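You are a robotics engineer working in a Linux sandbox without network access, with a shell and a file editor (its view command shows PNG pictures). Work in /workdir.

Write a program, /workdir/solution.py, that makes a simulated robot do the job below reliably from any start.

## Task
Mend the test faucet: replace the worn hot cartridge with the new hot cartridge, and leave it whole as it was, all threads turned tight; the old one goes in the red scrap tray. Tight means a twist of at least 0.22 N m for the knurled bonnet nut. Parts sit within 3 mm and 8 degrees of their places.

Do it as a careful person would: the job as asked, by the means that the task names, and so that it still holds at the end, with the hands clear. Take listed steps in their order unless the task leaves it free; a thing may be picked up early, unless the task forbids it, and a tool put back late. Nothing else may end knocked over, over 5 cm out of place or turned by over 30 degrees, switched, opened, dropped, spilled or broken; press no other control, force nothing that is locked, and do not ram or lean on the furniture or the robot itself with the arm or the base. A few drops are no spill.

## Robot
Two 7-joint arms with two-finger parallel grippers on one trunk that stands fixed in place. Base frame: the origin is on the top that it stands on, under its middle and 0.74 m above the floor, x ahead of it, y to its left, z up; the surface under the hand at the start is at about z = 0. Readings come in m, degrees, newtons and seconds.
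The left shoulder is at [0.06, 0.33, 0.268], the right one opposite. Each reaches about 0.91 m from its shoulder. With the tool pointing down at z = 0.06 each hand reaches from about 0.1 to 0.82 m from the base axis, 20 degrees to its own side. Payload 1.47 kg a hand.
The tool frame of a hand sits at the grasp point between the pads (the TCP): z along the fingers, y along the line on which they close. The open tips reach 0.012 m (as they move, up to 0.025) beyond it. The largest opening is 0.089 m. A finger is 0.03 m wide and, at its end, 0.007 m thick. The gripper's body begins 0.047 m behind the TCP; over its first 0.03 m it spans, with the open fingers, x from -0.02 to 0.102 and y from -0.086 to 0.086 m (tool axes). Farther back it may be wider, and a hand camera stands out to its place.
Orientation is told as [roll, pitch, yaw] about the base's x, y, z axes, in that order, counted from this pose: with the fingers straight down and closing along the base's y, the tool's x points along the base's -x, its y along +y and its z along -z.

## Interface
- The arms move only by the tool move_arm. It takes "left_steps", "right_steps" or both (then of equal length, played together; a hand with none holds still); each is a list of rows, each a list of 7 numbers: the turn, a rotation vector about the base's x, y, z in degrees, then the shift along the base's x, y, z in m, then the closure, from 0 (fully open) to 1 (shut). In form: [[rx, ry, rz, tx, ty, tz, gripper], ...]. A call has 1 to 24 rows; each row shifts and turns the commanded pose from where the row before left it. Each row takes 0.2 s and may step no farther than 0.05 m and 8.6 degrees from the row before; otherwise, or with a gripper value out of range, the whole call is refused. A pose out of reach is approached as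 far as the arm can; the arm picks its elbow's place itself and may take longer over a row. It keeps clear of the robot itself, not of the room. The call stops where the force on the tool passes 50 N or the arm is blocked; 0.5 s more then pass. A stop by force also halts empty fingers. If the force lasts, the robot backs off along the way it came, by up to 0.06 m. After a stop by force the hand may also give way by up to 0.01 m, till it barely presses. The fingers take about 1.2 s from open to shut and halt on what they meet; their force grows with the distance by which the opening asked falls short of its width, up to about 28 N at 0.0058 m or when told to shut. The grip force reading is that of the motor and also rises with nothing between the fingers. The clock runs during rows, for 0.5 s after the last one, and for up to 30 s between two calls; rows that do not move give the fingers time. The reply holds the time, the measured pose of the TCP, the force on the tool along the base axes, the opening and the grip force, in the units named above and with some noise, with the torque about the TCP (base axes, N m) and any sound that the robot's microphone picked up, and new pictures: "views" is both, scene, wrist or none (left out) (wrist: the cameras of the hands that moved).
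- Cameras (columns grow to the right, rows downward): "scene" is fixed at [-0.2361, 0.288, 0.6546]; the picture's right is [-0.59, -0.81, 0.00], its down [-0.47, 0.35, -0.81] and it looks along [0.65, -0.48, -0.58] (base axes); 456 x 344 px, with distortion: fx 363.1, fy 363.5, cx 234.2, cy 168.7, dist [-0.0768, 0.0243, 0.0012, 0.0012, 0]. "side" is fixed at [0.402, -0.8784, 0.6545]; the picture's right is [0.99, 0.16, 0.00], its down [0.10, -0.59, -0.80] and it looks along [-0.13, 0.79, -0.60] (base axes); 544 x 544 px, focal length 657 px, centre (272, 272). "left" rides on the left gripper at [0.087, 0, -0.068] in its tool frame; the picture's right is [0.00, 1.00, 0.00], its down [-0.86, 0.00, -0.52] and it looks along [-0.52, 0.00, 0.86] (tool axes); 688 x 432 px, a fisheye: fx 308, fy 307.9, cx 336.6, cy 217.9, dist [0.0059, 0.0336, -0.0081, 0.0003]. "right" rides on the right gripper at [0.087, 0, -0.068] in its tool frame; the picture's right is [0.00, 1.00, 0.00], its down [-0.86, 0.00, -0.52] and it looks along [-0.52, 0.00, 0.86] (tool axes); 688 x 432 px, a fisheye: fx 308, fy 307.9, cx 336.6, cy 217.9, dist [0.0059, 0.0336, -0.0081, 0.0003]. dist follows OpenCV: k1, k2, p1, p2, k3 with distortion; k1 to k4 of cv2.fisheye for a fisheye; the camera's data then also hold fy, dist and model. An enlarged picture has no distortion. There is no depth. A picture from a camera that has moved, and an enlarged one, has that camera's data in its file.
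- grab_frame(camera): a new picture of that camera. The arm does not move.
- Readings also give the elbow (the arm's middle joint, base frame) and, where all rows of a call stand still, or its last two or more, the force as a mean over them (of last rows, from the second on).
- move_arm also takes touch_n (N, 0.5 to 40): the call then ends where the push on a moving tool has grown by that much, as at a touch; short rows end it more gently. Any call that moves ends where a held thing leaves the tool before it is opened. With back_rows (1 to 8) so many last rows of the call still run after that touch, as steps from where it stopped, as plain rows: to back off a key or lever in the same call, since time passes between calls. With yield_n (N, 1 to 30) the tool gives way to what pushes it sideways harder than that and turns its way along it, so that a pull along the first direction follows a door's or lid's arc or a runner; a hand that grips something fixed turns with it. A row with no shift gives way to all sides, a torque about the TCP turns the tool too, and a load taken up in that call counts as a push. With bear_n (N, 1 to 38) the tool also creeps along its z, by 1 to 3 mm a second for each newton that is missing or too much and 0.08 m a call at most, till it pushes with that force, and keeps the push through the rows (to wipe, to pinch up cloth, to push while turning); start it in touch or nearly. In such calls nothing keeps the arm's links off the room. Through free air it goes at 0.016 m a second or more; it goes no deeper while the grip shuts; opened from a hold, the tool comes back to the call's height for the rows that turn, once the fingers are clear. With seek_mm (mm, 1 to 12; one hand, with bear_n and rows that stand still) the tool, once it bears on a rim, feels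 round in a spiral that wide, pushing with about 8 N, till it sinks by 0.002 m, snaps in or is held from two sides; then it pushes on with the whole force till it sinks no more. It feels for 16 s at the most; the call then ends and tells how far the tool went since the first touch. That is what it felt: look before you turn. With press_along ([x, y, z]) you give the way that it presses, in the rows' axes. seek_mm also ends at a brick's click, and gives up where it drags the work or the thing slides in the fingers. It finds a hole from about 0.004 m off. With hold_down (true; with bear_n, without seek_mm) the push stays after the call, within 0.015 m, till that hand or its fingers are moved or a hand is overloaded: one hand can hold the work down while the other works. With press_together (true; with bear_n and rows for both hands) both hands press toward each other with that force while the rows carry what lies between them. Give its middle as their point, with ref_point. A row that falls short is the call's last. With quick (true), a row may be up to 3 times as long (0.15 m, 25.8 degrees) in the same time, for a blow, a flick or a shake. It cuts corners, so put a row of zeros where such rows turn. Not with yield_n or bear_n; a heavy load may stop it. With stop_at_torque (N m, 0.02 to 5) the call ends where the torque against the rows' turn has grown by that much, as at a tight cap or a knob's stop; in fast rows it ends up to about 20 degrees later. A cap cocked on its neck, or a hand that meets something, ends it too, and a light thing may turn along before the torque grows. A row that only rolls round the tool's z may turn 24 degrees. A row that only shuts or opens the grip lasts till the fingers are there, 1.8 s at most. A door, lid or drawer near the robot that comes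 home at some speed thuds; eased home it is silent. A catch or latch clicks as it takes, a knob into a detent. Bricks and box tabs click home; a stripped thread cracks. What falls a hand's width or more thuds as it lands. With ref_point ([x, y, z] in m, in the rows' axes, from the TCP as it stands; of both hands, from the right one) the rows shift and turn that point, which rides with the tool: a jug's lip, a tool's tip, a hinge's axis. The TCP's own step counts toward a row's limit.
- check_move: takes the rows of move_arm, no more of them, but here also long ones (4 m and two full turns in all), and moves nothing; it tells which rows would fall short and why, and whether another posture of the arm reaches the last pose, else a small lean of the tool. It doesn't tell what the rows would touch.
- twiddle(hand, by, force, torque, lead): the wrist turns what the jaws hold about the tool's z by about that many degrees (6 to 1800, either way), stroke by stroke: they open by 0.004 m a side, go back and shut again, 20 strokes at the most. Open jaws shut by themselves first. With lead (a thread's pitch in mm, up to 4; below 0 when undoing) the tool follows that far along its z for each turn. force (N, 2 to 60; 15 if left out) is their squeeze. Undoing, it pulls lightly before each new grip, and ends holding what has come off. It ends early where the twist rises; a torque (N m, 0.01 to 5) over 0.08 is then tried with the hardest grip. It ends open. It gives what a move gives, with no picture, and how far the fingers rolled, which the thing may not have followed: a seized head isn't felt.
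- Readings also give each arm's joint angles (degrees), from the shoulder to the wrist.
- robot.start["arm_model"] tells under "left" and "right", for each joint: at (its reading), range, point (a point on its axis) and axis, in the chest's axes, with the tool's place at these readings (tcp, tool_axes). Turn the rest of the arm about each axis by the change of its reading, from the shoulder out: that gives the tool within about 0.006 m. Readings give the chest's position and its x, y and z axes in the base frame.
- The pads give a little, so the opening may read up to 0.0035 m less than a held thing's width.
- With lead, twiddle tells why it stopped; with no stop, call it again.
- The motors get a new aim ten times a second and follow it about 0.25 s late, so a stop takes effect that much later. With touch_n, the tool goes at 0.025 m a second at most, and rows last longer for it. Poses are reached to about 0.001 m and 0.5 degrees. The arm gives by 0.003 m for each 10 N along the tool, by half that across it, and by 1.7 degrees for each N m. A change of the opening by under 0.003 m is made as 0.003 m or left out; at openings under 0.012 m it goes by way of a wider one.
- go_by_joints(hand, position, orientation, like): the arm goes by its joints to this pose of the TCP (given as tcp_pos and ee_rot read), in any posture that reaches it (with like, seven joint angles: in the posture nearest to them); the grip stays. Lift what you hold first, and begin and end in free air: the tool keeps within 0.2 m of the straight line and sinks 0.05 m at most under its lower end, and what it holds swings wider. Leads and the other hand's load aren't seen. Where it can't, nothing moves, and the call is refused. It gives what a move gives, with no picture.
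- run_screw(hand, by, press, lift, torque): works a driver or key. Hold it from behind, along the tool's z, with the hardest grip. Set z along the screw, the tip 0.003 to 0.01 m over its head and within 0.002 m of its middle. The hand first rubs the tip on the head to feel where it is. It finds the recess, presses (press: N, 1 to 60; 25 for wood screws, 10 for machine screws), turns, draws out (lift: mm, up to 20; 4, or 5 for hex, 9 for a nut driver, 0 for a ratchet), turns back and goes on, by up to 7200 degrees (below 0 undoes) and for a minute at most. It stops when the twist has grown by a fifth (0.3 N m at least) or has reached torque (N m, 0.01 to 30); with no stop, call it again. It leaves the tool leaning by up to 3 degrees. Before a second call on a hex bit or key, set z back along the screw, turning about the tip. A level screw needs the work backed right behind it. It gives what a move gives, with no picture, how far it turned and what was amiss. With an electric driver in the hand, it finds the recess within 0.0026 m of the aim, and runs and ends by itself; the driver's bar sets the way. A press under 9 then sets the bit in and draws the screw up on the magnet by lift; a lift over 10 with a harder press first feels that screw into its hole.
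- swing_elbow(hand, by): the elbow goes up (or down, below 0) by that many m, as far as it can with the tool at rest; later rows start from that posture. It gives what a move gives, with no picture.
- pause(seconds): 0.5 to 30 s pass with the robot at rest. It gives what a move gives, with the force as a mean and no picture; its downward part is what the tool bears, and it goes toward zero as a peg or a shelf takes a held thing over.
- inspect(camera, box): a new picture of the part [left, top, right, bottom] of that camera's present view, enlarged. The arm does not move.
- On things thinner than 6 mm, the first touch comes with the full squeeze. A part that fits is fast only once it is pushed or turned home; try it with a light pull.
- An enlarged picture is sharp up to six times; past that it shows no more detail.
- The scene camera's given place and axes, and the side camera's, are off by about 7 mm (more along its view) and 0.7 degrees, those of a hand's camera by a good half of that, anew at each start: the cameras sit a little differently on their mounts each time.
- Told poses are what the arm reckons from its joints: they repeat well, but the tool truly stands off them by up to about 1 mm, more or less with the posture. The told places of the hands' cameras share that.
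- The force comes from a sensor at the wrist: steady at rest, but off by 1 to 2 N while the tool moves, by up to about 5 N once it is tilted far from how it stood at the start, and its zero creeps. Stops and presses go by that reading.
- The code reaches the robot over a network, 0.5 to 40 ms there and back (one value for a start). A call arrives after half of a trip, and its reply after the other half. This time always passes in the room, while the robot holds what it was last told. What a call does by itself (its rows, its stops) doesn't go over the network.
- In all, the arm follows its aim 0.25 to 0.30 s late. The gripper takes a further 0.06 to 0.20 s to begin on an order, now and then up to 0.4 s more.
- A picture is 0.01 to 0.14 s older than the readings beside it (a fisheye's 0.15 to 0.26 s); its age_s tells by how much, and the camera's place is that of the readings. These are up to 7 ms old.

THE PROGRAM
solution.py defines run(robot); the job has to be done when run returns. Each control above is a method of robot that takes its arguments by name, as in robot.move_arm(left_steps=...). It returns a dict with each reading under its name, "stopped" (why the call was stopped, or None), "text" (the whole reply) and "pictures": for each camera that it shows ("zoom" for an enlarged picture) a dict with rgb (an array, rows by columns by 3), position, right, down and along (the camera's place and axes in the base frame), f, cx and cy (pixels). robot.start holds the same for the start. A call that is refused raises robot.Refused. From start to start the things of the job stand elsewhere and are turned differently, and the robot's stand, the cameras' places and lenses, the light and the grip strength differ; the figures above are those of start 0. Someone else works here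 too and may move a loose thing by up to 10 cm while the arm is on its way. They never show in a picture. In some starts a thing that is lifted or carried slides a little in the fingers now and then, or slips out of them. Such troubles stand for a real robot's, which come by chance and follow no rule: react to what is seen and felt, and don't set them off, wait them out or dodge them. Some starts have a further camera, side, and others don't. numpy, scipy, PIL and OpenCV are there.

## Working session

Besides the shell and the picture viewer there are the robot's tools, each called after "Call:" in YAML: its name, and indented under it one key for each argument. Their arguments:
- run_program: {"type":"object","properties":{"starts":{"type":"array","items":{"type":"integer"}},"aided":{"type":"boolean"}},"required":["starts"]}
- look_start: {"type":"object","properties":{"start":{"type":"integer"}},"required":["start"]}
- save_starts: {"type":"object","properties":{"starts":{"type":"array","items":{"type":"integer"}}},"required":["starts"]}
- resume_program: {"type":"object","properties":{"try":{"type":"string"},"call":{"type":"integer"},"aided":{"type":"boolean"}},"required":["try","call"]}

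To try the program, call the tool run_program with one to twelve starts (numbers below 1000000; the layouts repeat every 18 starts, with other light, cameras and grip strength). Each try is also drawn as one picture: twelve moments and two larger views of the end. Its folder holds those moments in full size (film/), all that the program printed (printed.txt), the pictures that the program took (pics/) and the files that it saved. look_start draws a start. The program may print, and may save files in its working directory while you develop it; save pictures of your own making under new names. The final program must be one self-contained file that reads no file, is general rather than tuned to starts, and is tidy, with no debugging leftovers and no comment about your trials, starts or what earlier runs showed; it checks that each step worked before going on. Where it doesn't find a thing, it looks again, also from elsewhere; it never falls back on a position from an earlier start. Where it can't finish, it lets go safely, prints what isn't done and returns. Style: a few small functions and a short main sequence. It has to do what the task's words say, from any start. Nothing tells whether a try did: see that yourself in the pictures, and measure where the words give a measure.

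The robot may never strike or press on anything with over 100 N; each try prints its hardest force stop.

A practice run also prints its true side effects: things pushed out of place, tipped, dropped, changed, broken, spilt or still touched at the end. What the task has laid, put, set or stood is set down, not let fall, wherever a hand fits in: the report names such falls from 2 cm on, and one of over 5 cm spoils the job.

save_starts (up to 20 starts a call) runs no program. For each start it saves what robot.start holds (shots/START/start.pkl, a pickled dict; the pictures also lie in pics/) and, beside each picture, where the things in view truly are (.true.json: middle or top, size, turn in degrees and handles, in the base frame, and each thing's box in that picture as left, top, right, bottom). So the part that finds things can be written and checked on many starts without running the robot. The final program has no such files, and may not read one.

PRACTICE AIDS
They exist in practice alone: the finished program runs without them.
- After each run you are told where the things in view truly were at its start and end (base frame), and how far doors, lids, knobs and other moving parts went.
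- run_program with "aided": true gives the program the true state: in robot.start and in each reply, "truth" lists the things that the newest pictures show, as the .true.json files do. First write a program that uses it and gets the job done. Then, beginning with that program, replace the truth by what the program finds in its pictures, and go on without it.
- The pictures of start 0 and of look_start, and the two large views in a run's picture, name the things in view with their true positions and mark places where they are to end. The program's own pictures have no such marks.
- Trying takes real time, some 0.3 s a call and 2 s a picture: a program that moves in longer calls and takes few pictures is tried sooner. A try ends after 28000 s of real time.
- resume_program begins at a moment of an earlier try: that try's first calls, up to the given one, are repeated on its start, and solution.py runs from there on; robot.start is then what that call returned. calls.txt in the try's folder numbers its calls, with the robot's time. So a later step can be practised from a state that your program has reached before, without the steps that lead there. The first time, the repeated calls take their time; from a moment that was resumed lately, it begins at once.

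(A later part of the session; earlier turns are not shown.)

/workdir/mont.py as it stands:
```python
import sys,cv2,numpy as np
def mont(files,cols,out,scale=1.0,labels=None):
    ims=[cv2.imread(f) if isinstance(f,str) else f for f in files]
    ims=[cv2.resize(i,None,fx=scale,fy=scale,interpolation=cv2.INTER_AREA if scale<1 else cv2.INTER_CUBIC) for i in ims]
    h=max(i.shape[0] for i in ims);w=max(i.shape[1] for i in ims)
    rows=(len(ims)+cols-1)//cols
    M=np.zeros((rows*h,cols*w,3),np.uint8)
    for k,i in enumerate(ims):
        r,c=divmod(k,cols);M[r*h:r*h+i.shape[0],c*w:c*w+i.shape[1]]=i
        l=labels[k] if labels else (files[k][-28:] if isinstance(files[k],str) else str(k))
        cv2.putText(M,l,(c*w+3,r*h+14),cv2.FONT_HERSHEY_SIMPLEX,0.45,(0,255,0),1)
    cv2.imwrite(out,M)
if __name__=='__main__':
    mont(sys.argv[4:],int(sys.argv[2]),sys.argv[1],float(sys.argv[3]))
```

```bash
cd /workdir && cat dev/z_dev.py dev/e10.py dev/cam.py dev/data.py
```

```text
import time, traceback, pickle, collections
np.set_printoptions(precision=4,suppress=True,linewidth=200)
LOG=open('log.txt','w'); DATA=[]; WHY=collections.Counter()
def say(*a): print(*a,file=LOG,flush=True)
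def log(arm, r):
    arm.reply=r
    extra=[l[:200] for l in r['text'].split('\n') if not l.startswith(('left_','right_','chest','clock','truth','left joints','right joints'))]
    say(f"  {arm.side[0]} t={r['clock']:.1f}",arm.pose.round(4).tolist(),'F',arm.force.tolist(),'T',arm.torque.tolist(),'w',arm.width,'j',arm.joints.round().astype(int).tolist(),'e%.2f'%r[arm.side+'_elbow'][2],extra)
def keep(arm,r,tag,name,**more):
    for k,p in r['pictures'].items():
        p=dict(p); p['rgb']=cv2.imencode('.png',p['rgb'])[1]
        DATA.append(dict(tag=tag,name=name,kind=k,pic=p,pose=arm.pose.copy(),axes=arm.axes.copy(),width=float(arm.width),truth=r.get('truth'),side=arm.side,clock=arm.reply['clock'],**more))
PARTS={'knob':dict(t='hot knob',pinch=0.0145,w=0.0455,seat=0.077,h=0.031,r=0.023,low=0.002),
 'sleeve':dict(t='trim sleeve',pinch=0.02,w=0.045,seat=0.030,h=0.035,r=0.023,low=0.006),
 'nut':dict(t='knurled bonnet nut',pinch=0.0085,w=0.0375,seat=0.042,h=0.017,r=0.019,low=0.002),
 'old':dict(t='worn hot cartridge',pinch=0.038,w=0.012,seat=0.034,h=0.056,r=0.0095,low=0.025),
 'new':dict(t='hot cartridge',pinch=0.038,w=0.012,seat=0.034,h=0.056,r=0.0095,low=0.025)}
KNOWN={}; AX={}
def zoom(arm,r,point,radius):
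    c=r['pictures'][arm.side]
    q=np.array([c['right'],c['down'],c['along']])@(point-np.array(c['position']))
    t=np.arctan2(np.hypot(*q[:2]),q[2]); uv=np.array([c['cx'],c['cy']])+c['f']*t*q[:2]/np.hypot(*q[:2]); s=c['f']*radius/np.linalg.norm(q)
    box=np.clip(np.r_[uv-s,uv+s],0,[688,432,688,432]).round().astype(int).tolist()
    return arm.robot.inspect(camera=arm.side,box=box)
def truth(arm,name,tag='',z=False):
    room=arm.room; arm.stay()
    r=arm.robot.grab_frame(camera=arm.side); keep(arm,r,tag,name,axis=AX.get(name))
    if name is None: return r
    ts=[t for t in r['truth'] if t['name']==PARTS[name]['t'] and np.linalg.norm(np.array(t['centre'][:2])-room.faucet.world([0.2,0,0])[:2])>0.005]
    for t in ts:
        c=np.array(t['centre'])
        say('TRUTH',tag,name,t['centre'],t['yaw'],t['tilt'],'in hand',(arm.axes.T@(c-arm.pose[:3])*1000).round(1),'dyaw',round(wrap(t['yaw']-arm.pose[3]),1))
        KNOWN[name]=t
        if z:
            try: zr=zoom(arm,r,c,0.04); zr['truth']=r['truth']; keep(arm,zr,tag,name,axis=AX.get(name))
            except arm.robot.Refused: pass
    if not ts: say('TRUTH',tag,name,'unseen')
    return KNOWN.get(name)
def grasp(name,mid,axis,yaw,tilt,floor):
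    p=PARTS[name]; g=pose(mid+axis*(p['pinch']-p['h']/2),yaw,tilt); g=shifted(g,-0.013*tool_axes(g)[:,2])
    low=p['low'] if axis[2]>0.9 else 0.002
    return shifted(g,UP*max(0,floor+low-over_table(g,p['w'])))
HELD={}
def grip(arm,name,mid,axis):
    arm.jaws(0)
    if abs(arm.width-PARTS[name]['w'])>0.004: raise Trouble('bad grip')
    HELD['mid']=arm.axes.T@(mid-arm.pose[:3]); HELD['axis']=arm.axes.T@axis
    arm.load=np.array([[*HELD['mid'],max(PARTS[name]['r'],PARTS[name]['h']/2)]]); arm.room.rods.pop(name,None)
def take_off(arm,name,y):
    p=PARTS[name]; H=arm.room.faucet.origin; mid=H+UP*(p['seat']+p['h']/2)
    arm.jaws(p['w']+0.016)
    g=grasp(name,mid,UP,y,0,p['seat']); arm.travel([(0,[pose(H+UP*0.155,y),g])],('valve','board'))
    truth(arm,name,'seated',1)
    arm.move(shifted(g,UP*0.03)); arm.move(g,touch_n=5); grip(arm,name,mid,UP)
    if name=='nut':
        for k in range(14):
            arm.move(arm.aim+[0,0,0.0005,120,0],turn=20)
            if k>=7:
                arm.move(shifted(arm.aim,UP*0.003),0.0015)
                if arm.force[2]>-2.5: break
                arm.move(shifted(arm.aim,-UP*0.003))
            arm.jaws(0.048); arm.move(shifted(g,UP*0.0005*(k+1)),turn=20); arm.jaws(0)
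    arm.move(shifted(arm.aim,UP*0.008),0.002)
    arm.move(shifted(arm.aim,UP*(0.12-p['seat'])),0.01)
    truth(arm,name,'held',1)
def spots(arm,gap=0.055):
    room=arm.room
    p=room.faucet.world(grid(np.arange(-0.3,0.5,0.01),np.arange(-0.3,0.1,0.01),[0.02]))
    ok=(room.distance(p)>gap)&(length(p-arm.base)>0.25)&(length(p-arm.base*[1,-1,1])>0.25)&(length(p-arm.base)<0.68)&(length(p)>0.14)
    p=p[ok]*[1,1,0]; p=p[np.argsort(length(p-room.faucet.origin))]; out=[]
    for q in p:
        if all(length(q-o)>0.03 for o in out): out.append(q)
    return out[::2][:30]
def park(arm,name,tilts):
    p=PARTS[name]; opts=[]
    for s in spots(arm,0.07):
        for y in range(0,360,30):
            for k,t in enumerate(tilts):
                R=tool_axes(pose(s,y,t)); a=R@HELD['axis']
                z=p['h']/2*abs(a[2])+p['r']*np.hypot(*a[:2])
                g=pose(s+UP*z-R@HELD['mid'],y,t); g=shifted(g,UP*max(0,0.002-over_table(g,arm.width)))
                opts.append((k*50+300*length(s-arm.room.faucet.origin)+0.1*abs(wrap(y-arm.aim[3])),[shifted(g,UP*0.04),g]))
    st=arm.travel(opts,width=p['w']+0.02); g=st[-1]
    truth(arm,name,'carried',1)
    t=arm.move(shifted(g,-UP*min(0.006,over_table(g,arm.width)-0.001)),touch_n=3); say('touch',t,'over table',over_table(arm.pose,arm.width))
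    a=arm.axes@HELD['axis']; say('axis',a)
    AX[name]=UP*np.sign(a[2]) if abs(a[2])>0.6 else unit(a*[1,1,0])
    arm.jaws(p['w']+0.02); arm.load=np.zeros((0,4)); arm.move(shifted(arm.aim,0.02*UP-0.05*arm.axes[:,2]))
    t=truth(arm,name,'parked'); c=np.array(t['centre'])
    arm.room.rods[name]=(c,c,0.028)
def look(arm,name,n=2):
    c=np.array(KNOWN[name]['centre']); done=[]
    for k in range(n):
        st=arm.travel([(abs(wrap(y-arm.aim[3]))*0.1+(500 if any(abs(wrap(y-d))<70 for d in done) else 0),[pose(c*[1,1,0]+UP*z,y)]) for z in ((0.11,0.2),(0.2,))[k%2] for y in range(0,360,15)]); done.append(st[0][3])
        truth(arm,name,'look',1)
def pick(arm,name,tilts,sign=None):
    p=PARTS[name]; arm.jaws(p['w']+0.02)
    c=np.array(KNOWN[name]['centre']); a=AX[name]
    ys=range(0,360,15) if abs(a[2])>0.9 else [bearing(a*sign)]
    opts=[]
    for y in ys:
        for k,t in enumerate(tilts):
            g=grasp(name,c,a,y,t,0); opts.append((50*k+0.1*abs(wrap(y-arm.aim[3])),[shifted(g,0.015*UP-0.06*tool_axes(g)[:,2]),shifted(g,0.015*UP),g]))
    st=arm.travel(opts,(name,))
    truth(arm,name,'above',1)
    for g in st[1:]:
        if arm.move(g,touch_n=5): say('TOUCHED on the way down')
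    grip(arm,name,c,a); arm.move(st[1],0.01); arm.move(st[0]); truth(arm,name,'held',1)
def rest(arm):
    s=1 if arm.side=='left' else -1
    arm.travel([(k*30+0.1*abs(wrap(y-arm.aim[3])),[pose(arm.base+heading(s*b)*0.26+UP*0.42,y)]) for k,b in enumerate((20,0,-15)) for y in range(0,360,30)])
    tcp,R,pts,_=arm.chain(arm.joints); bones=[pts[1],pts[3],pts[5],pts[6],tcp-0.03*R[:,2]]
    for i,e in enumerate(zip(bones,bones[1:])): arm.room.rods[f'arm {i}']=(*e,0.06)
def survey(arm):
    H=arm.room.faucet.origin; out=bearing(H-arm.base)+180
    s=np.sign(wrap(arm.aim[3]-out))
    for z,d in ((0.33,135),(0.33,45),(0.33,-45),(0.33,-135),(0.22,-110),(0.18,0),(0.14,110)):
        try: arm.travel([(abs(e),[pose(H+UP*z,out+s*d+e)]) for e in (0,-20,20,-40,40)])
        except Trouble as e: say('survey view',z,d,e); continue
        truth(arm,None,'survey')
def setup(robot):
    room=Room(); arms=[Arm(robot,s,room) for s in ('left','right')]
    T={t['name']:t for t in robot.start['truth'] if 'centre' in t}
    room.faucet=Frame(T['hot knob']['centre'],T['hot knob']['yaw']); fy=room.faucet.yaw; H=room.faucet.origin
    lf=T['leaflet']; room.leaflet=Frame(np.array(lf['centre'])-0.0965*heading(lf['yaw']+90),lf['yaw'])
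    main,other=sorted(arms,key=lambda a:np.linalg.norm(a.base-room.faucet.world([0.1,0,0])))
    room.tray=Frame(room.faucet.world([0.38,-0.06,0]),fy); room.rods['valve']=(H,H+UP*0.09,0.026)
    h=room.faucet.world([-0.17,-0.08,-0.02]); room.rods['holder']=(h,h,0.04)
    rest(other); survey(main)
    for d in [dict(truth=robot.start['truth'])]+DATA:
        for t in d['truth']:
            if t['name']=='hot cartridge': KNOWN['new']=t
    c=np.array(KNOWN['new']['centre'])*[1,1,0]; AX['new']=UP
    room.rods['new']=(c,c+UP*0.045,0.014)
    return main
def job(robot):
    arm=setup(robot); fy=arm.room.faucet.yaw
    for name,y in (('knob',fy),('sleeve',fy),('nut',fy-45)):
        take_off(arm,name,y); park(arm,name,[0]); look(arm,name)
        try:
            pick(arm,name,[-30,-20]); park(arm,name,[50,45]); look(arm,name,3)
            pick(arm,name,[-30,-20,-10],1); park(arm,name,[arm.aim[4]+d for d in (60,50)]); look(arm,name)
        except Trouble as e:
            say('GAVE UP',name,e)
            if len(arm.load): park(arm,name,[arm.aim[4]])
    take_off(arm,'old',fy); park(arm,'old',[0]); look(arm,'old')
    for name in ('old','new'):
        pick(arm,name,[-30,-20]); park(arm,name,[50,45]); look(arm,name,3)
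    survey(arm)
def run(robot):
    try: job(robot); print('DONE')
    except Trouble as e: say('FAILED',e,traceback.format_exc()[-900:]); print('FAILED',e)
    pickle.dump(DATA,open('data.pkl','wb'))
import numpy as np, cv2, json, pickle
def load(path):
    c=json.load(open(path[:-4]+'.json')); c={k:(np.array(v) if isinstance(v,list) else v) for k,v in c.items()}
    c['rgb']=cv2.imread(path)[:,:,::-1].copy(); return c
def project(c,P):
    q=(np.asarray(P,float)-c['position'])@np.array([c['right'],c['down'],c['along']]).T
    r=np.hypot(q[...,0],q[...,1])+1e-12; k=c.get('dist')
    if c.get('model')=='fisheye':
        t=np.arctan2(r,q[...,2]); s=t*(1+k[0]*t**2+k[1]*t**4+k[2]*t**6+k[3]*t**8)/r
    else:
        z=np.maximum(q[...,2],1e-6); s=1/z
        if k is not None:
            t=np.minimum((r/z)**2,1); s=s*(1+k[0]*t+k[1]*t*t)
    return np.stack([c['cx']+c['f']*s*q[...,0],c['cy']+c.get('fy',c['f'])*s*q[...,1]],-1)
def ray(c,uv):
    x=(uv[0]-c['cx'])/c['f']; y=(uv[1]-c['cy'])/c.get('fy',c['f']); k=c.get('dist'); rd=np.hypot(x,y)+1e-12
    if c.get('model')=='fisheye':
        t=rd
        for _ in range(20): t=rd/(1+k[0]*t**2+k[1]*t**4+k[2]*t**6+k[3]*t**8)
        d=np.array([np.sin(t)*x/rd,np.sin(t)*y/rd,np.cos(t)])
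    else:
        r=rd
        if k is not None:
            for _ in range(20): r=rd/(1+k[0]*r*r+k[1]*r**4)
        d=np.array([x*r/rd,y*r/rd,1])
    d=d@np.array([c['right'],c['down'],c['along']]); return d/np.linalg.norm(d)
def onz(c,uv,z):
    d=ray(c,uv); return c['position']+d*(z-c['position'][2])/d[2]
def plan(c,z,x0,x1,y0,y1,res):
    X,Y=np.meshgrid(np.arange(x1,x0,-res),np.arange(y1,y0,-res),indexing='ij')
    uv=project(c,np.stack([X,Y,np.full_like(X,z)],-1)).astype(np.float32)
    return cv2.remap(c['rgb'],uv[...,0],uv[...,1],cv2.INTER_LINEAR)
def grid(im,x0,x1,y0,y1,res,step=0.1):
    im=im.copy()
    for x in np.arange(np.ceil(x0/step)*step,x1,step):
        r=int((x1-x)/res); im[max(r,0)%im.shape[0],::3]=(0,255,255); cv2.putText(im,'%.2g'%round(x,3),(2,r),0,0.35,(255,255,0))
    for y in np.arange(np.ceil(y0/step)*step,y1,step):
        k=int((y1-y)/res); im[::3,max(k,0)%im.shape[1]]=(0,255,255); cv2.putText(im,'%.2g'%round(y,3),(k,10),0,0.35,(255,255,0))
    return im
def slab(c,o,a,b,a0,a1,b0,b1,res,step):
    "picture on the plane o + s*a + t*b ; s to the right, t up"
    S,T=np.meshgrid(np.arange(a0,a1,res),np.arange(b1,b0,-res))
    uv=project(c,np.array(o)+S[...,None]*np.array(a)+T[...,None]*np.array(b)).astype(np.float32)
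    im=cv2.remap(c['rgb'],uv[...,0],uv[...,1],cv2.INTER_LINEAR)
    im=(255*(im/255.)**0.7).astype(np.uint8)
    for s in np.arange(np.ceil(a0/step)*step,a1,step):
        k=int(round((s-a0)/res)); im[::4,min(k,im.shape[1]-1)]=(0,255,255); cv2.putText(im,'%d'%round(s*1000),(k,im.shape[0]-3),0,0.35,(255,255,0))
    for t in np.arange(np.ceil(b0/step)*step,b1,step):
        k=int(round((b1-t)/res)); im[min(k,im.shape[0]-1),::4]=(0,255,255); cv2.putText(im,'%d'%round(t*1000),(1,k),0,0.35,(255,255,0))
    return im[:,:,::-1].copy()
import pickle,glob,cv2,numpy as np,sys
sys.path.insert(0,'/workdir')
from mont import mont
def load(run):
    D=pickle.load(open(f'/workdir/runs/{run}/data.pkl','rb'))
    for d in D:
        d['pic']={k:(np.array(v) if isinstance(v,list) else v) for k,v in d['pic'].items()}
        d['pic']['rgb']=cv2.imdecode(d['pic']['rgb'],1); d['run']=run
    return D
def runs(pat): return sorted(p.split('/')[-2] for p in glob.glob(f'/workdir/runs/{pat}/data.pkl'))
```

```bash
cd /workdir && cat dev/m2.py dev/p2.py; cat mont.py; nproc; free -g
```

```text
import itertools, pickle
import cv2
import numpy as np
from scipy.spatial.transform import Rotation
np.set_printoptions(precision=4,suppress=True,linewidth=160)
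import collections; WHY=collections.Counter()
UP = np.array([0.0, 0.0, 1.0])
OPEN = 0.089


class Trouble(Exception):
    """A step did not work."""


def wrap(angle, period=360.0):
    return (angle + period / 2) % period - period / 2


def heading(angle):
    return np.array([np.cos(np.radians(angle)), np.sin(np.radians(angle)), 0.0])


def bearing(vector):
    return np.degrees(np.arctan2(vector[1], vector[0]))


def pose(point, yaw, tilt=0.0):
    """A hand pose: TCP, yaw, and tilt about the level line on which the jaws close."""
    return np.array([*point, yaw, tilt], float)


def raised(p, height):
    return p + np.array([0, 0, height, 0, 0])


def axes(p):
    return Rotation.from_euler("yz", np.asarray(p)[..., [4, 3]], degrees=True).as_matrix() * [-1, 1, -1]


def line(a, b, step=0.025, turn=8.0):
    """Poses from a (left out) to b."""
    d = b - a
    n = int(np.ceil(max(np.linalg.norm(d[:3]) / step, np.hypot(d[3], d[4]) / turn, 1e-6)))
    return a + d * np.linspace(1 / n, 1, n)[:, None]


def tip_reach(width):
    return np.interp(width, [0, 0.02, 0.043, 0.055, 0.07, OPEN], [0.0247, 0.0253, 0.024, 0.0222, 0.0189, 0.0126])


def hand_balls(width):
    """The hand as balls (x, y, z, radius) in the tool frame."""
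    y, z = width / 2, tip_reach(width)
    half = [(x, y + 0.004, z - 0.005, 0.005) for x in (-0.01, 0, 0.01)]
    half += [(x, y + 0.007, z - depth, 0.009) for x in (-0.007, 0.007) for depth in (0.018, 0.033)]
    half += [(0, y + 0.016, z - 0.05, 0.014), (0, y + 0.03, z - 0.072, 0.014),
             (0, 0.028, -0.073, 0.027), (0, 0.015, -0.115, 0.042)]
    rest = [(0, 0, -0.073, 0.027), (0, 0, -0.165, 0.045), (0, 0, -0.22, 0.055), (0.092, 0, -0.078, 0.026),
            (0.06, 0, -0.105, 0.016), (-0.044, 0, -0.095, 0.024), (-0.044, 0, -0.12, 0.024)]
    return np.array(half + [(a, -b, c, r) for a, b, c, r in half] + rest)


def rod_distance(points, a, b, radius):
    a, b = np.asarray(a, float), np.asarray(b, float)
    t = np.clip((points - a) @ (b - a) / ((b - a) @ (b - a) + 1e-12), 0, 1)
    return np.linalg.norm(points - a - t[..., None] * (b - a), axis=-1) - radius


def box_distance(points, middle, half):
    d = np.abs(points - middle) - half
    return np.linalg.norm(np.maximum(d, 0), axis=-1) + np.minimum(d.max(-1), 0)


class Frame:
    """An upright frame on the table."""
    def __init__(self, origin, yaw):
        self.origin, self.yaw = np.array([origin[0], origin[1], 0.0]), yaw
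        self.axes = np.array([heading(yaw), heading(yaw + 90), UP])

    def world(self, points):
        return self.origin + np.asarray(points) @ self.axes

    def local(self, points):
        return (np.asarray(points) - self.origin) @ self.axes.T


SPOUT = [(0.1, 0.012, 0.03), (0.1, 0.012, 0.11), (0.1, -0.005, 0.136), (0.1, -0.07, 0.149), (0.1, -0.096, 0.115)]
ROBOT_RODS = [((0, 0, 0), (0, 0, 0.06), 0.055), ((0.045, 0, 0.1), (-0.07, 0, 0.1), 0.035), ((-0.01, 0, 0.1), (-0.2, 0, 0.9), 0.03),
              ((0.06, 0.33, 0), (0.06, 0.33, 0.3), 0.055), ((0.06, -0.33, 0), (0.06, -0.33, 0.3), 0.055)]


class Room:
    def __init__(self):
        self.faucet = self.leaflet = None
        self.things = {}      # name -> rod (a, b, radius)

    def distance(self, points, skip=()):
        """Distance from points to the nearest thing but the table."""
        found = [rod_distance(points, *rod) for rod in ROBOT_RODS]
        found += [rod_distance(points, *rod) for name, rod in self.things.items() if name not in skip]
        if self.faucet is not None:
            p = self.faucet.local(points)
            found += [0.42 - p[..., 1], box_distance(p, (0.1, 0.003, 0), (0.163, 0.053, 0.03)),
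                      rod_distance(p, (0.2, 0, 0), (0.2, 0, 0.095), 0.027), rod_distance(p, (0.1, 0.012, 0), (0.1, 0.012, 0.035), 0.023)]
            found += [rod_distance(p, a, b, 0.013) for a, b in zip(SPOUT, SPOUT[1:])]
            if "valve" not in skip:
                found.append(rod_distance(p, (0, 0, 0), (0, 0, 0.09), 0.026))
        if self.leaflet is not None:
            u, v, z = np.moveaxis(self.leaflet.local(points), -1, 0)
            found.append(np.max([np.abs(u) - 0.21, z - 0.265, 0.5 * z - 0.866 * v, v - 0.195], 0))
        return np.min(found, 0)


class Arm:
    def __init__(self, robot, side, room):
        self.robot, self.side, self.room = robot, side, room
        model = robot.start["arm_model"][side]
        self.model = {k: np.array(v, float) for k, v in model.items()}
        self.chest = np.array(robot.start["chest position"])
        self.base = (self.chest + self.model["point"][0]) * [1, 1, 0]
        self.closure, self.load = 0.0, np.zeros((0, 4))
        self.read(robot.start)
        self.aim = self.pose

    def read(self, reply):
        self.reply = reply
        get = lambda name: np.array(reply[f"{self.side}_{name}"])
        self.joints, self.width = get("joint angles"), float(get("width"))
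        self.force, self.torque = get("wrist_force"), get("ft_torque")
        self.axes = Rotation.from_euler("xyz", get("ee_rot"), degrees=True).as_matrix() * [-1, 1, -1]
        yaw = bearing(self.axes[:, 1]) - 90
        self.pose = pose(get("tcp_pos"), yaw, np.degrees(np.arctan2(-self.axes[:, 2] @ heading(yaw), -self.axes[2, 2])))
        return reply

    def chain(self, joints):
        """Tool place and axes, and each joint's point and axis, at these joint angles."""
        m = self.model
        turns = Rotation.from_rotvec(m["axis"] * (joints - m["at"])[:, None], degrees=True).as_matrix()
        R, t, points, lines = np.eye(3), self.chest, [], []
        for point, axis, turn in zip(m["point"], m["axis"], turns):
            points.append(R @ point + t)
            lines.append(R @ axis)
            R = R @ turn
            t = points[-1] - R @ point
        return R @ m["tcp"] + t, R @ m["tool_axes"].T, np.array(points), np.array(lines)

    def follow(self, path, joints):
        """The joint angles at the end of a path, or None if the arm would near a limit or the room."""
        low, high = (self.model["range"] + np.outer([8, 8, 8, 2, 8, 8, 8], [1, -1])).T
        low, high = np.minimum(low, joints - 0.5), np.maximum(high, joints + 0.5)
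        links = []
        for p, want in zip(path, axes(path)):
            for _ in range(6):
                tcp, R, points, lines = self.chain(joints)
                miss = np.r_[p[:3] - tcp, 0.3 * Rotation.from_matrix(want @ R.T).as_rotvec()]
                if np.linalg.norm(miss) < 0.002:
                    break
                J = np.c_[np.cross(lines, tcp - points), 0.3 * lines].T
                joints = joints + np.degrees(J.T @ np.linalg.solve(J @ J.T + 1e-4 * np.eye(6), miss))
            else:
                WHY['noconv']+=1; return None
            if (joints < low).any() or (joints > high).any() or points[3, 2] < 0.33:
                WHY['j%s'%(np.nonzero((joints<low)|(joints>high))[0]+1)]+=1; return None
            links.append([points[5], 0.6 * points[5] + 0.4 * points[3]])
        links = np.array(links)
        WHY['links']+=min(self.room.distance(links).min(), links[..., 2].min()) <= 0.065
        return joints if min(self.room.distance(links).min(), links[..., 2].min()) > 0.065 else None

    def clearance(self, path, width, load=None, skip=()):
        """For each pose, the gap between the hand with its load and the things in the room."""
        balls = hand_balls(width) if load is None else np.r_[hand_balls(width), load]
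        points = path[:, None, :3] + balls[:, :3] @ axes(path).transpose(0, 2, 1)
        return (np.minimum(self.room.distance(points, skip), points[..., 2] + 0.01) - balls[:, 3]).min(1)

    def crossings(self, a, b):
        """Ways from pose a to pose b: up, across (straight or round the arm's base) and down."""
        turn = wrap(b[3] - a[3])
        ra, rb = a[:3] - self.base, b[:3] - self.base
        middle = self.base + heading(bearing(ra) + wrap(bearing(rb) - bearing(ra)) / 2) * max(np.hypot(*ra[:2]), np.hypot(*rb[:2]), 0.3)
        top = max(a[2], b[2])
        for height in [top] + [h for h in (0.12, 0.16, 0.2, 0.24, 0.3, 0.36) if h > top + 0.01]:
            for spin, round_base in itertools.product((turn, turn - np.copysign(360, turn)), (False, True)):
                first, last = pose([*a[:2], height], *a[3:]), pose([*b[:2], height], a[3] + spin, b[4])
                via = [pose([*middle[:2], height], *(first + last)[3:] / 2)] if round_base else []
                stops = [a, first, *via, last, pose(b[:3], *last[3:])]
                yield np.concatenate([line(p, q) for p, q in zip(stops, stops[1:]) if np.abs(p - q).max() > 1e-5] + [np.zeros((0, 5))]) if np.abs(a - stops[-1]).max() > 1e-5 else a[None]

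    def routes(self, a, b, joints, width, load=None):
        """Clear paths from a to b, each with the joint angles at its end."""
        ends = self.clearance(np.array([a, b]), width, load)
        tries = 0
        for path in self.crossings(a, b):
            away = np.minimum(np.linalg.norm(path[:, :3] - a[:3], axis=1), np.linalg.norm(path[:, :3] - b[:3], axis=1))
            if (self.clearance(path, width, load) >= np.minimum(0.02, ends.min() - 0.002 + 0.15 * away)).all():
                end = self.follow(path, joints)
                if end is not None:
                    yield path, end
                tries += 1; WHY['clearpaths']+=1
                if tries >= 12:
                    return

    def rows(self, path):
        poses = np.r_[[self.aim], path]
        R = axes(poses)
        turns = Rotation.from_matrix(R[1:] @ R[:-1].transpose(0, 2, 1)).as_rotvec(degrees=True)
        return np.c_[turns, np.diff(poses[:, :3], axis=0), np.full(len(path), self.closure)].tolist()

    def allowed(self, path):
        """Whether the robot itself finds the path within reach and clear of its own body."""
        keep = np.unique(np.linspace(0, len(path) - 1, 24).round().astype(int))
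        reply = self.robot.check_move(**{self.side + "_steps": self.rows(path[keep])})
        if "short" in reply["text"]: print('   check:', reply['text'][:200])
        return "short" not in reply["text"]

    def play(self, path, **options):
        """Runs along the poses; tells why it stopped early, if it did."""
        for start in range(0, len(path), 24):
            part = path[start:start + 24]
            reply = self.read(self.robot.move_arm(**{self.side + "_steps": self.rows(part)}, **options))
            log(self)
            if reply["stopped"] or "out of reach" in reply["text"]:
                self.aim = self.pose
                return reply["stopped"] or "out of reach"
            self.aim = part[-1]
        return None

    def move(self, goal, step=0.02, turn=8.0, **options):
        goal = pose(goal[:3], self.aim[3] + wrap(goal[3] - self.aim[3]), goal[4])
        return self.play(line(self.aim, goal, step, turn), **options)

    def jaws(self, width):
        self.closure = 1 - width / OPEN
        self.read(self.robot.move_arm(**{self.side + "_steps": [[0] * 6 + [self.closure]] * 2}))
        log(self, 'jaws')

    def plan(self, goals, width, load=None, skip=()):
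        """The first of the goals (each a list of poses: go to the first, then straight on) that the arm can run."""
        WHY.clear()
        for goal in goals:
            WHY['goals']+=1
            tail = np.concatenate([goal[:1]] + [line(p, q) for p, q in zip(goal, goal[1:])])
            if self.clearance(tail, width, load, skip).min() < 0.004:
                WHY['tail']+=1; continue
            for path, joints in itertools.islice(self.routes(self.aim, goal[0], self.joints, width, load), 4):
                tail[:, 3] += path[-1, 3] - tail[0, 3]
                if self.follow(tail, joints) is not None and self.allowed(np.r_[path, tail]):
                    return path, goal
        return None, None

    def stand(self):
        """Enters the resting arm in the room, for the other one to keep clear of."""
        tcp, R, points, _ = self.chain(self.joints)
        bones = [points[1], points[3], points[5], points[6], tcp - 0.03 * R[:, 2]]
        for i, ends in enumerate(zip(bones, bones[1:])):
            self.room.things[f"arm {i}"] = (*ends, 0.06)
import time, traceback
LOG=open('log.txt','w'); DATA=[]
def say(*a): print(*a,file=LOG,flush=True)
def log(arm, tag=''):
    r=arm.reply
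    extra=[l[:200] for l in r['text'].split('\n') if not l.startswith(('left_','right_','chest','clock','truth','left joints','right joints'))]
    say(f"  {arm.side[0]} {tag} t={r['clock']:.1f}",arm.pose.round(4).tolist(),'F',arm.force.tolist(),'T',arm.torque.tolist(),'w',arm.width,'j',arm.joints.round().astype(int).tolist(),extra)

PARTS={'knob':dict(t='hot knob',grip=0.026,w=0.0455,seat=0.077,h=0.031,r=0.023),
 'sleeve':dict(t='trim sleeve',grip=0.033,w=0.045,seat=0.030,h=0.035,r=0.023),
 'nut':dict(t='knurled bonnet nut',grip=0.027,w=0.0375,seat=0.042,h=0.017,r=0.019),
 'old':dict(t='worn hot cartridge',grip=0.05,w=0.012,seat=0.034,h=0.056,r=0.012),
 'new':dict(t='hot cartridge',grip=0.05,w=0.012,seat=0.034,h=0.056,r=0.012)}
KNOWN={}
def keep(arm,r,tag,name):
    for k,p in r['pictures'].items():
        p=dict(p); p['rgb']=cv2.imencode('.png',p['rgb'])[1]
        DATA.append(dict(tag=tag,name=name,kind=k,pic=p,pose=arm.pose.copy(),axes=arm.axes.copy(),width=arm.width,truth=r.get('truth'),side=arm.side,clock=r.get('clock',arm.reply['clock'])))
def zoom(arm,r,point,radius):
    c=r['pictures'][arm.side]
    q=np.array([c['right'],c['down'],c['along']])@(point-np.array(c['position']))
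    t=np.arctan2(np.hypot(*q[:2]),q[2]); uv=np.array([c['cx'],c['cy']])+c['f']*t*q[:2]/np.hypot(*q[:2]); s=c['f']*radius/np.linalg.norm(q)
    box=np.clip(np.r_[uv-s,uv+s],0,[688,432,688,432]).round().astype(int).tolist()
    return arm.robot.inspect(camera=arm.side,box=box)
def truth(arm,name,room,tag='',z=False):
    r=arm.robot.grab_frame(camera=arm.side); keep(arm,r,tag,name)
    if name is None: return r
    ts=[t for t in r['truth'] if t['name']==PARTS[name]['t'] and np.linalg.norm(np.array(t['centre'][:2])-room.faucet.world([0.2,0,0])[:2])>0.005]
    for t in ts:
        c=np.array(t['centre'])
        say('TRUTH',tag,name,t['centre'],t['yaw'],t['tilt'],'in hand',(arm.axes.T@(c-arm.pose[:3])*1000).round(1),'dyaw',round(wrap(t['yaw']-arm.pose[3]),1))
        KNOWN[name]=t
        if z:
            try: zr=zoom(arm,r,c,0.04); zr['truth']=r['truth']; keep(arm,zr,tag,name)
            except arm.robot.Refused: pass
    if not ts: say('TRUTH',tag,name,'unseen')
    return KNOWN.get(name)
def load_of(name):
    p=PARTS[name]
    return np.array([[0,0,p['grip']-p['r']*0.8,p['r']]])
def travel(arm,goals,width,load=None,skip=()):
    t=time.time()
    path,goal=arm.plan(goals,width,load,skip)
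    if path is None: raise Trouble('no route %s from %s %s'%(dict(WHY),arm.aim.round(3),arm.joints.round()))
    say('   route',len(path),'top %.2f'%path[:,2].max(),'plan %.1fs'%(time.time()-t),goal[-1].round(3).tolist())
    why=arm.play(path)
    if why: raise Trouble(why)
    return goal
def yaws(best,step=15): return [best+d for d in sorted(range(-180,180,step),key=abs)]
def grip(arm,name):
    arm.jaws(0)
    if abs(arm.width-PARTS[name]['w'])>0.004: raise Trouble('bad grip')
def chk(why):
    if why: raise Trouble(why)
def spots(arm,room):
    u,v=np.meshgrid(np.arange(-0.3,0.5,0.01),np.arange(-0.3,0.1,0.01))
    p=room.faucet.world(np.c_[u.ravel(),v.ravel(),0*u.ravel()+0.02])
    ok=(room.distance(p)>0.055)&(np.linalg.norm(p-arm.base,axis=1)>0.25)&(np.linalg.norm(p-arm.base*[1,-1,1],axis=1)>0.25)&(np.linalg.norm(p-arm.base,axis=1)<0.68)&(np.linalg.norm(p,axis=1)>0.14)
    p=p[ok]*[1,1,0]
    p=p[np.argsort(np.linalg.norm(p-room.faucet.origin,axis=1))]
    out=[]
    for q in p:
        if all(np.linalg.norm(q-o)>0.03 for o in out): out.append(q)
    return out
def park(arm,name,room,places=None,z=0):
    p=PARTS[name]; tl=arm.aim[4]
    gs=([pose(s+UP*(z+p['grip']+0.04),y,tl),pose(s+UP*(z+p['grip']+0.005),y,tl)] for s in (places or spots(arm,room)[:30]) for y in yaws(arm.aim[3],30))
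    g=travel(arm,gs,p['w']+0.02,load_of(name),('tray',))
    truth(arm,name,room,'carried',1)
    chk(arm.move(raised(g[1],0.004),touch_n=4))
    why=arm.move(raised(g[1],-0.012),0.002,touch_n=3)
    arm.jaws(p['w']+0.02); arm.move(raised(arm.aim,0.07))
    t=truth(arm,name,room,'parked'); c=np.array(t['centre'])*[1,1,0]
    room.things[name]=(c,c+UP*(p['h']-0.015),p['r']+0.002)
def take_off(arm,name,room,ys):
    p=PARTS[name]; H=room.faucet.origin
    arm.jaws(p['w']+0.016)
    g=travel(arm,([pose(H+UP*0.155,y),pose(H+UP*(p['seat']+p['grip']),y)] for y in ys),p['w']+0.016,skip=('valve',))
    truth(arm,name,room,'seated',1)
    arm.move(raised(g[1],0.03)); chk(arm.move(g[1],touch_n=5))
    grip(arm,name)
    if name=='nut':
        for k in range(14):
            chk(arm.move(arm.aim+[0,0,0.0005,120,0],turn=20))
            if k>=7:
                chk(arm.move(raised(arm.aim,0.003),0.0015))
                if arm.force[2]>-2.5: break
                arm.move(raised(arm.aim,-0.003))
            arm.jaws(0.048); chk(arm.move(raised(g[1],0.0005*(k+1)),turn=20)); grip(arm,name)
    chk(arm.move(raised(arm.aim,0.008),0.002))
    chk(arm.move(pose(H+UP*(0.11+p['grip']),*arm.aim[3:]),0.01))
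    truth(arm,name,room,'lifted')
def pick(arm,name,room,ys=None,tilts=(0,-20,-30,20,30)):
    p=PARTS[name]
    arm.jaws(p['w']+0.02)
    for k in range(4):
        t=KNOWN[name]; c=np.array([*t['centre'][:2],0])
        if t['tilt']>10: raise Trouble('tumbled')
        room.things.pop(name,None)
        yy=ys(t) if ys else yaws(arm.aim[3],30)
        g=travel(arm,([pose(c+UP*(p['grip']+0.07),y,tl),pose(c+UP*p['grip'],y,tl)] for tl in tilts for y in yy),p['w']+0.02)
        t=truth(arm,name,room,'above',1)
        if np.linalg.norm(t['centre'][:2]-c[:2])>0.002: say('MOVED',name); continue
        chk(arm.move(g[1],touch_n=5))
        t=truth(arm,name,room,'down')
        if np.linalg.norm(t['centre'][:2]-c[:2])>0.003: say('MOVED late',name); arm.move(g[0]); continue
        grip(arm,name); chk(arm.move(raised(g[1],0.04),0.01)); return truth(arm,name,room,'picked')
    raise Trouble('pick')
def put_on(arm,name,room,ys):
    p=PARTS[name]; H=room.faucet.origin
    g=travel(arm,([pose(H+UP*(0.11+p['grip']),y)] for y in ys),p['w'],load_of(name),('valve',))
    truth(arm,name,room,'carried',1)
    arm.move(pose(H+UP*((0.064 if name=='new' else 0.096)+p['grip']),*arm.aim[3:]))
    seat=pose(H+UP*(p['seat']+p['grip']),*arm.aim[3:])
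    arm.move(raised(seat,-0.003),0.003,touch_n=4)
    say('GAP',name,arm.pose[2]-seat[2]); truth(arm,name,room,'touched')
    if name=='knob':
        for i in range(3):
            if arm.move(raised(arm.aim,-0.008),0.001,touch_n=20): break
        truth(arm,name,room,'pushed')
    if name=='nut':
        y0=arm.aim[3]
        for k in range(14):
            why=arm.move(arm.aim+[0,0,-0.0005,-120,0],turn=20 if k<7 else 8,stop_at_torque=0.15)
            if why: break
            arm.jaws(0.048); chk(arm.move(pose(seat[:3]+UP*max(0,0.004-0.0005*k),y0),turn=20)); grip(arm,name)
        for i in range(12):
            if abs(arm.torque[2])>0.4: break
            arm.move(arm.aim+[0,0,0,-3,0])
    arm.jaws(p['w']+0.016); arm.move(pose(H+UP*0.155,*arm.aim[3:])); truth(arm,name,room,'fitted',1)
def rest(arm,room):
    s=1 if arm.side=='left' else -1
    turn=arm.aim[3]-bearing(arm.aim[:3]-arm.base)
    turn=wrap(turn); turn=np.copysign(max(abs(turn),60),turn)
    gs=[[pose(arm.base+heading(s*b)*r+UP*0.42,s*b+y)] for b,r in ((20,0.26),(0,0.26),(-15,0.26)) for y in (turn,-turn,180)]
    gs=[g for g in gs if arm.clearance(np.array(g),OPEN)[0]>0.03]
    travel(arm,gs,arm.width); arm.stand()
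def survey(arm,room):
    H=room.faucet.origin; out=bearing(H-arm.base)+180
    s=np.sign(wrap(arm.aim[3]-out))
    for z,d in ((0.33,135),(0.33,45),(0.33,-45),(0.33,-135),(0.22,-110),(0.18,0),(0.14,110)):
        try: travel(arm,[[pose(H+UP*z,out+s*d+e)] for e in (0,-20,20,-40,40)],arm.width)
        except Trouble as e: say('survey view',z,d,e); continue
        arm.robot.pause(seconds=0.5); truth(arm,None,room,'survey')
def setup(robot):
    room=Room(); arms=[Arm(robot,s,room) for s in ('left','right')]
    T={t['name']:t for t in robot.start['truth'] if 'centre' in t}
    room.faucet=Frame(T['hot knob']['centre'],T['hot knob']['yaw']); fy=room.faucet.yaw
    lf=T['leaflet']; room.leaflet=Frame(np.array(lf['centre'])-0.0965*heading(lf['yaw']+90),lf['yaw'])
    main,other=sorted(arms,key=lambda a:np.linalg.norm(a.base-room.faucet.world([0.1,0,0])))
    tray=room.faucet.world([0.38,-0.06,0]); room.things['tray']=(tray-0.02*heading(fy),tray+0.02*heading(fy),0.04)
    h=room.faucet.world([-0.17,-0.08,-0.02]); room.things['holder']=(h,h,0.04)
    rest(other,room); survey(main,room)
    for d in [dict(truth=robot.start['truth'])]+DATA:
        for t in d['truth']:
            if t['name']=='hot cartridge': KNOWN['new']=t
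    c=np.array(KNOWN['new']['centre'])*[1,1,0]
    room.things['new']=(c,c+UP*0.045,0.014)
    return room,main,fy,tray
def fetch_new(main,room):
    lug=lambda t:[t['yaw'],t['yaw']+180]
    try: pick(main,'new',room,lug,(0,))
    except Trouble as e:
        if 'route' not in str(e): raise
        say('RELAY')
        pick(main,'new',room); park(main,'new',room)
        pick(main,'new',room,lug,(0,))
def whole(robot):
        room,main,fy,tray=setup(robot)
        lo=[fy-45,fy-30,fy-60,fy-75]
        take_off(main,'knob',room,[fy]); park(main,'knob',room)
        take_off(main,'sleeve',room,[fy]); park(main,'sleeve',room)
        lo=[y for y in lo if abs(wrap(y+60-bearing(room.faucet.origin-main.base)))>75][0]
        take_off(main,'nut',room,[lo]); park(main,'nut',room)
        take_off(main,'old',room,[fy])
        for t in robot.grab_frame(camera=main.side)['truth']:
            if t['name']=='red scrap tray' and 'top' in t: tray=np.array(t['top'])*[1,1,0]; say('TRAY',tray)
        park(main,'old',room,[tray],0.004)
        fetch_new(main,room)
        put_on(main,'new',room,[fy])
        pick(main,'nut',room); put_on(main,'nut',room,[lo+120])
        pick(main,'sleeve',room); put_on(main,'sleeve',room,[fy])
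        pick(main,'knob',room,lambda t:[t['yaw']+d for d in (0,45,-45,90,-90,180)]); put_on(main,'knob',room,[fy])
def short(robot):
        room,main,fy,tray=setup(robot)
        take_off(main,'knob',room,[fy]); park(main,'knob',room)
        pick(main,'new',room); park(main,'new',room)
        pick(main,'knob',room,lambda t:[t['yaw']+d for d in (0,45,-45,90,-90,180)]); put_on(main,'knob',room,[fy])
MODE=whole
def run(robot):
    try:
        MODE(robot); say('DONE'); print('DONE')
    except Trouble as e:
        say('FAILED',e,traceback.format_exc()[-900:]); print('FAILED',e)
        robot.pause(seconds=3)
        for s in ('left','right'):
            a=Arm(robot,s,None); a.read(robot.pause(seconds=0.5)); keep(a,robot.grab_frame(camera=s),'failed',None)
    pickle.dump(DATA,open('data.pkl','wb'))
import sys,cv2,numpy as np
def mont(files,cols,out,scale=1.0,labels=None):
    ims=[cv2.imread(f) if isinstance(f,str) else f for f in files]
    ims=[cv2.resize(i,None,fx=scale,fy=scale,interpolation=cv2.INTER_AREA if scale<1 else cv2.INTER_CUBIC) for i in ims]
    h=max(i.shape[0] for i in ims);w=max(i.shape[1] for i in ims)
    rows=(len(ims)+cols-1)//cols
    M=np.zeros((rows*h,cols*w,3),np.uint8)
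    for k,i in enumerate(ims):
        r,c=divmod(k,cols);M[r*h:r*h+i.shape[0],c*w:c*w+i.shape[1]]=i
        l=labels[k] if labels else (files[k][-28:] if isinstance(files[k],str) else str(k))
        cv2.putText(M,l,(c*w+3,r*h+14),cv2.FONT_HERSHEY_SIMPLEX,0.45,(0,255,0),1)
    cv2.imwrite(out,M)
if __name__=='__main__':
    mont(sys.argv[4:],int(sys.argv[2]),sys.argv[1],float(sys.argv[3]))
2
               total        used        free      shared  buff/cache   available
Mem:               3           0           3           0           0           3
Swap:              0           0           0
```

```bash
cd /workdir && tail -30 runs/016_start41/log.txt | cut -c1-330; ls runs/016_start41; ls runs/016_start36/pics | wc -l
```

```text
  r t=309.8 [0.2699, -0.13, 0.0727, -15.2995, 0.3] F [-0.2, 0.1, 0.1] T [-0.02, -0.03, 0.0] w 0.0484 j [19, -19, 28, 164, 16, 35, -132] e0.56 []
  r t=311.6 [0.2706, -0.1306, 0.0734, -135.6, 0.0] F [-0.1, 0.1, 0.0] T [-0.01, 0.0, 0.0] w 0.0484 j [0, -25, 50, 163, 31, 38, -24] e0.55 []
  r t=313.1 [0.2701, -0.1301, 0.0734, -135.0993, 0.2] F [-2.7, 2.2, 0.2] T [0.04, -0.11, 0.0] w 0.0389 j [0, -25, 49, 163, 32, 38, -24] e0.55 []
  r t=314.8 [0.27, -0.13, 0.0735, -14.999, 0.3] F [-2.7, 3.1, 0.3] T [-0.02, 0.04, -0.02] w 0.0389 j [21, -19, 25, 164, 14, 35, -132] e0.56 []
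  r t=315.8 [0.27, -0.13, 0.0735, -14.9995, 0.3] F [0.9, 5.9, -9.0] T [0.02, -0.02, -0.03] w 0.0389 j [21, -19, 25, 164, 14, 35, -132] e0.56 []
  r t=316.5 [0.27, -0.13, 0.0735, -14.9995, 0.3] F [-2.4, 3.3, -0.3] T [-0.03, 0.04, -0.03] w 0.0389 j [21, -19, 25, 164, 14, 35, -132] e0.56 []
  r t=317.9 [0.2704, -0.1308, 0.0735, -14.999, 0.3] F [0.1, 0.1, -0.1] T [-0.02, 0.02, -0.01] w 0.0484 j [21, -19, 25, 164, 14, 35, -132] e0.56 []
  r t=319.6 [0.2711, -0.1302, 0.0737, -135.6005, 0.3] F [0.1, 0.0, 0.0] T [0.0, 0.01, 0.0] w 0.0484 j [0, -25, 49, 163, 31, 38, -23] e0.55 []
  r t=321.1 [0.2702, -0.1298, 0.0735, -135.1, 0.2] F [-2.3, 2.5, 0.0] T [0.0, -0.04, -0.02] w 0.0389 j [0, -25, 49, 163, 31, 38, -24] e0.55 []
  r t=322.9 [0.27, -0.1302, 0.074, -15.2, 0.3] F [-1.4, 1.5, -0.1] T [0.07, 0.04, 0.0] w 0.0389 j [20, -20, 27, 164, 16, 35, -133] e0.56 []
  r t=323.8 [0.2706, -0.1299, 0.0772, -15.3, 0.3] F [-0.1, 0.0, -0.9] T [0.01, 0.0, -0.01] w 0.0389 j [20, -20, 26, 164, 16, 36, -133] e0.56 []
  r t=325.2 [0.2705, -0.1303, 0.0851, -15.3, 0.3] F [-0.1, -0.1, -1.0] T [0.03, -0.01, 0.0] w 0.0389 j [20, -22, 26, 163, 16, 38, -133] e0.56 []
  r t=327.3 [0.2702, -0.1302, 0.163, -15.2003, 0.1] F [0.0, -0.1, -0.3] T [0.02, 0.01, -0.01] w 0.0268 j [22, -34, 21, 157, 14, 56, -133] e0.54 ['stopped in row 8 (right hand): the held thing left the tool; the commanded pose is now the measured one']
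FAILED stopped in row 8 (right hand): the held thing left the tool; the commanded pose is now the measured one Traceback (most recent call last):
  File "solution.py", line 442, in run
    try: job(robot); print('DONE')
         ~~~^^^^^^^
  File "solution.py", line 430, in job
    take_off(arm,name,y); park(arm,name,[0]); look(arm,name)
    ~~~~~~~~^^^^^^^^^^^^
  File "solution.py", line 355, in take_off
    arm.move(shifted(arm.aim,UP*(0.12-p['seat'])),0.01)
    ~~~~~~~~^^^^^^^^^^^^^^^^^^^^^^^^^^^^^^^^^^^^^^^^^^^
  File "solution.py", line 194, in move
    return self.play(through([self.aim, goal], step, turn)[1:], **options)
           ~~~~~~~~~^^^^^^^^^^^^^^^^^^^^^^^^^^^^^^^^^^^^^^^^^^^^^^^^^^^^^^
  File "solution.py", line 189, in play
    raise Trouble(why)
<run_path>.Trouble: stopped in row 8 (right hand): the held thing left the tool; the commanded pose is now the measured one

calls.txt
data.pkl
film
film.png
log.txt
pics
printed.txt
solution.py
320
```

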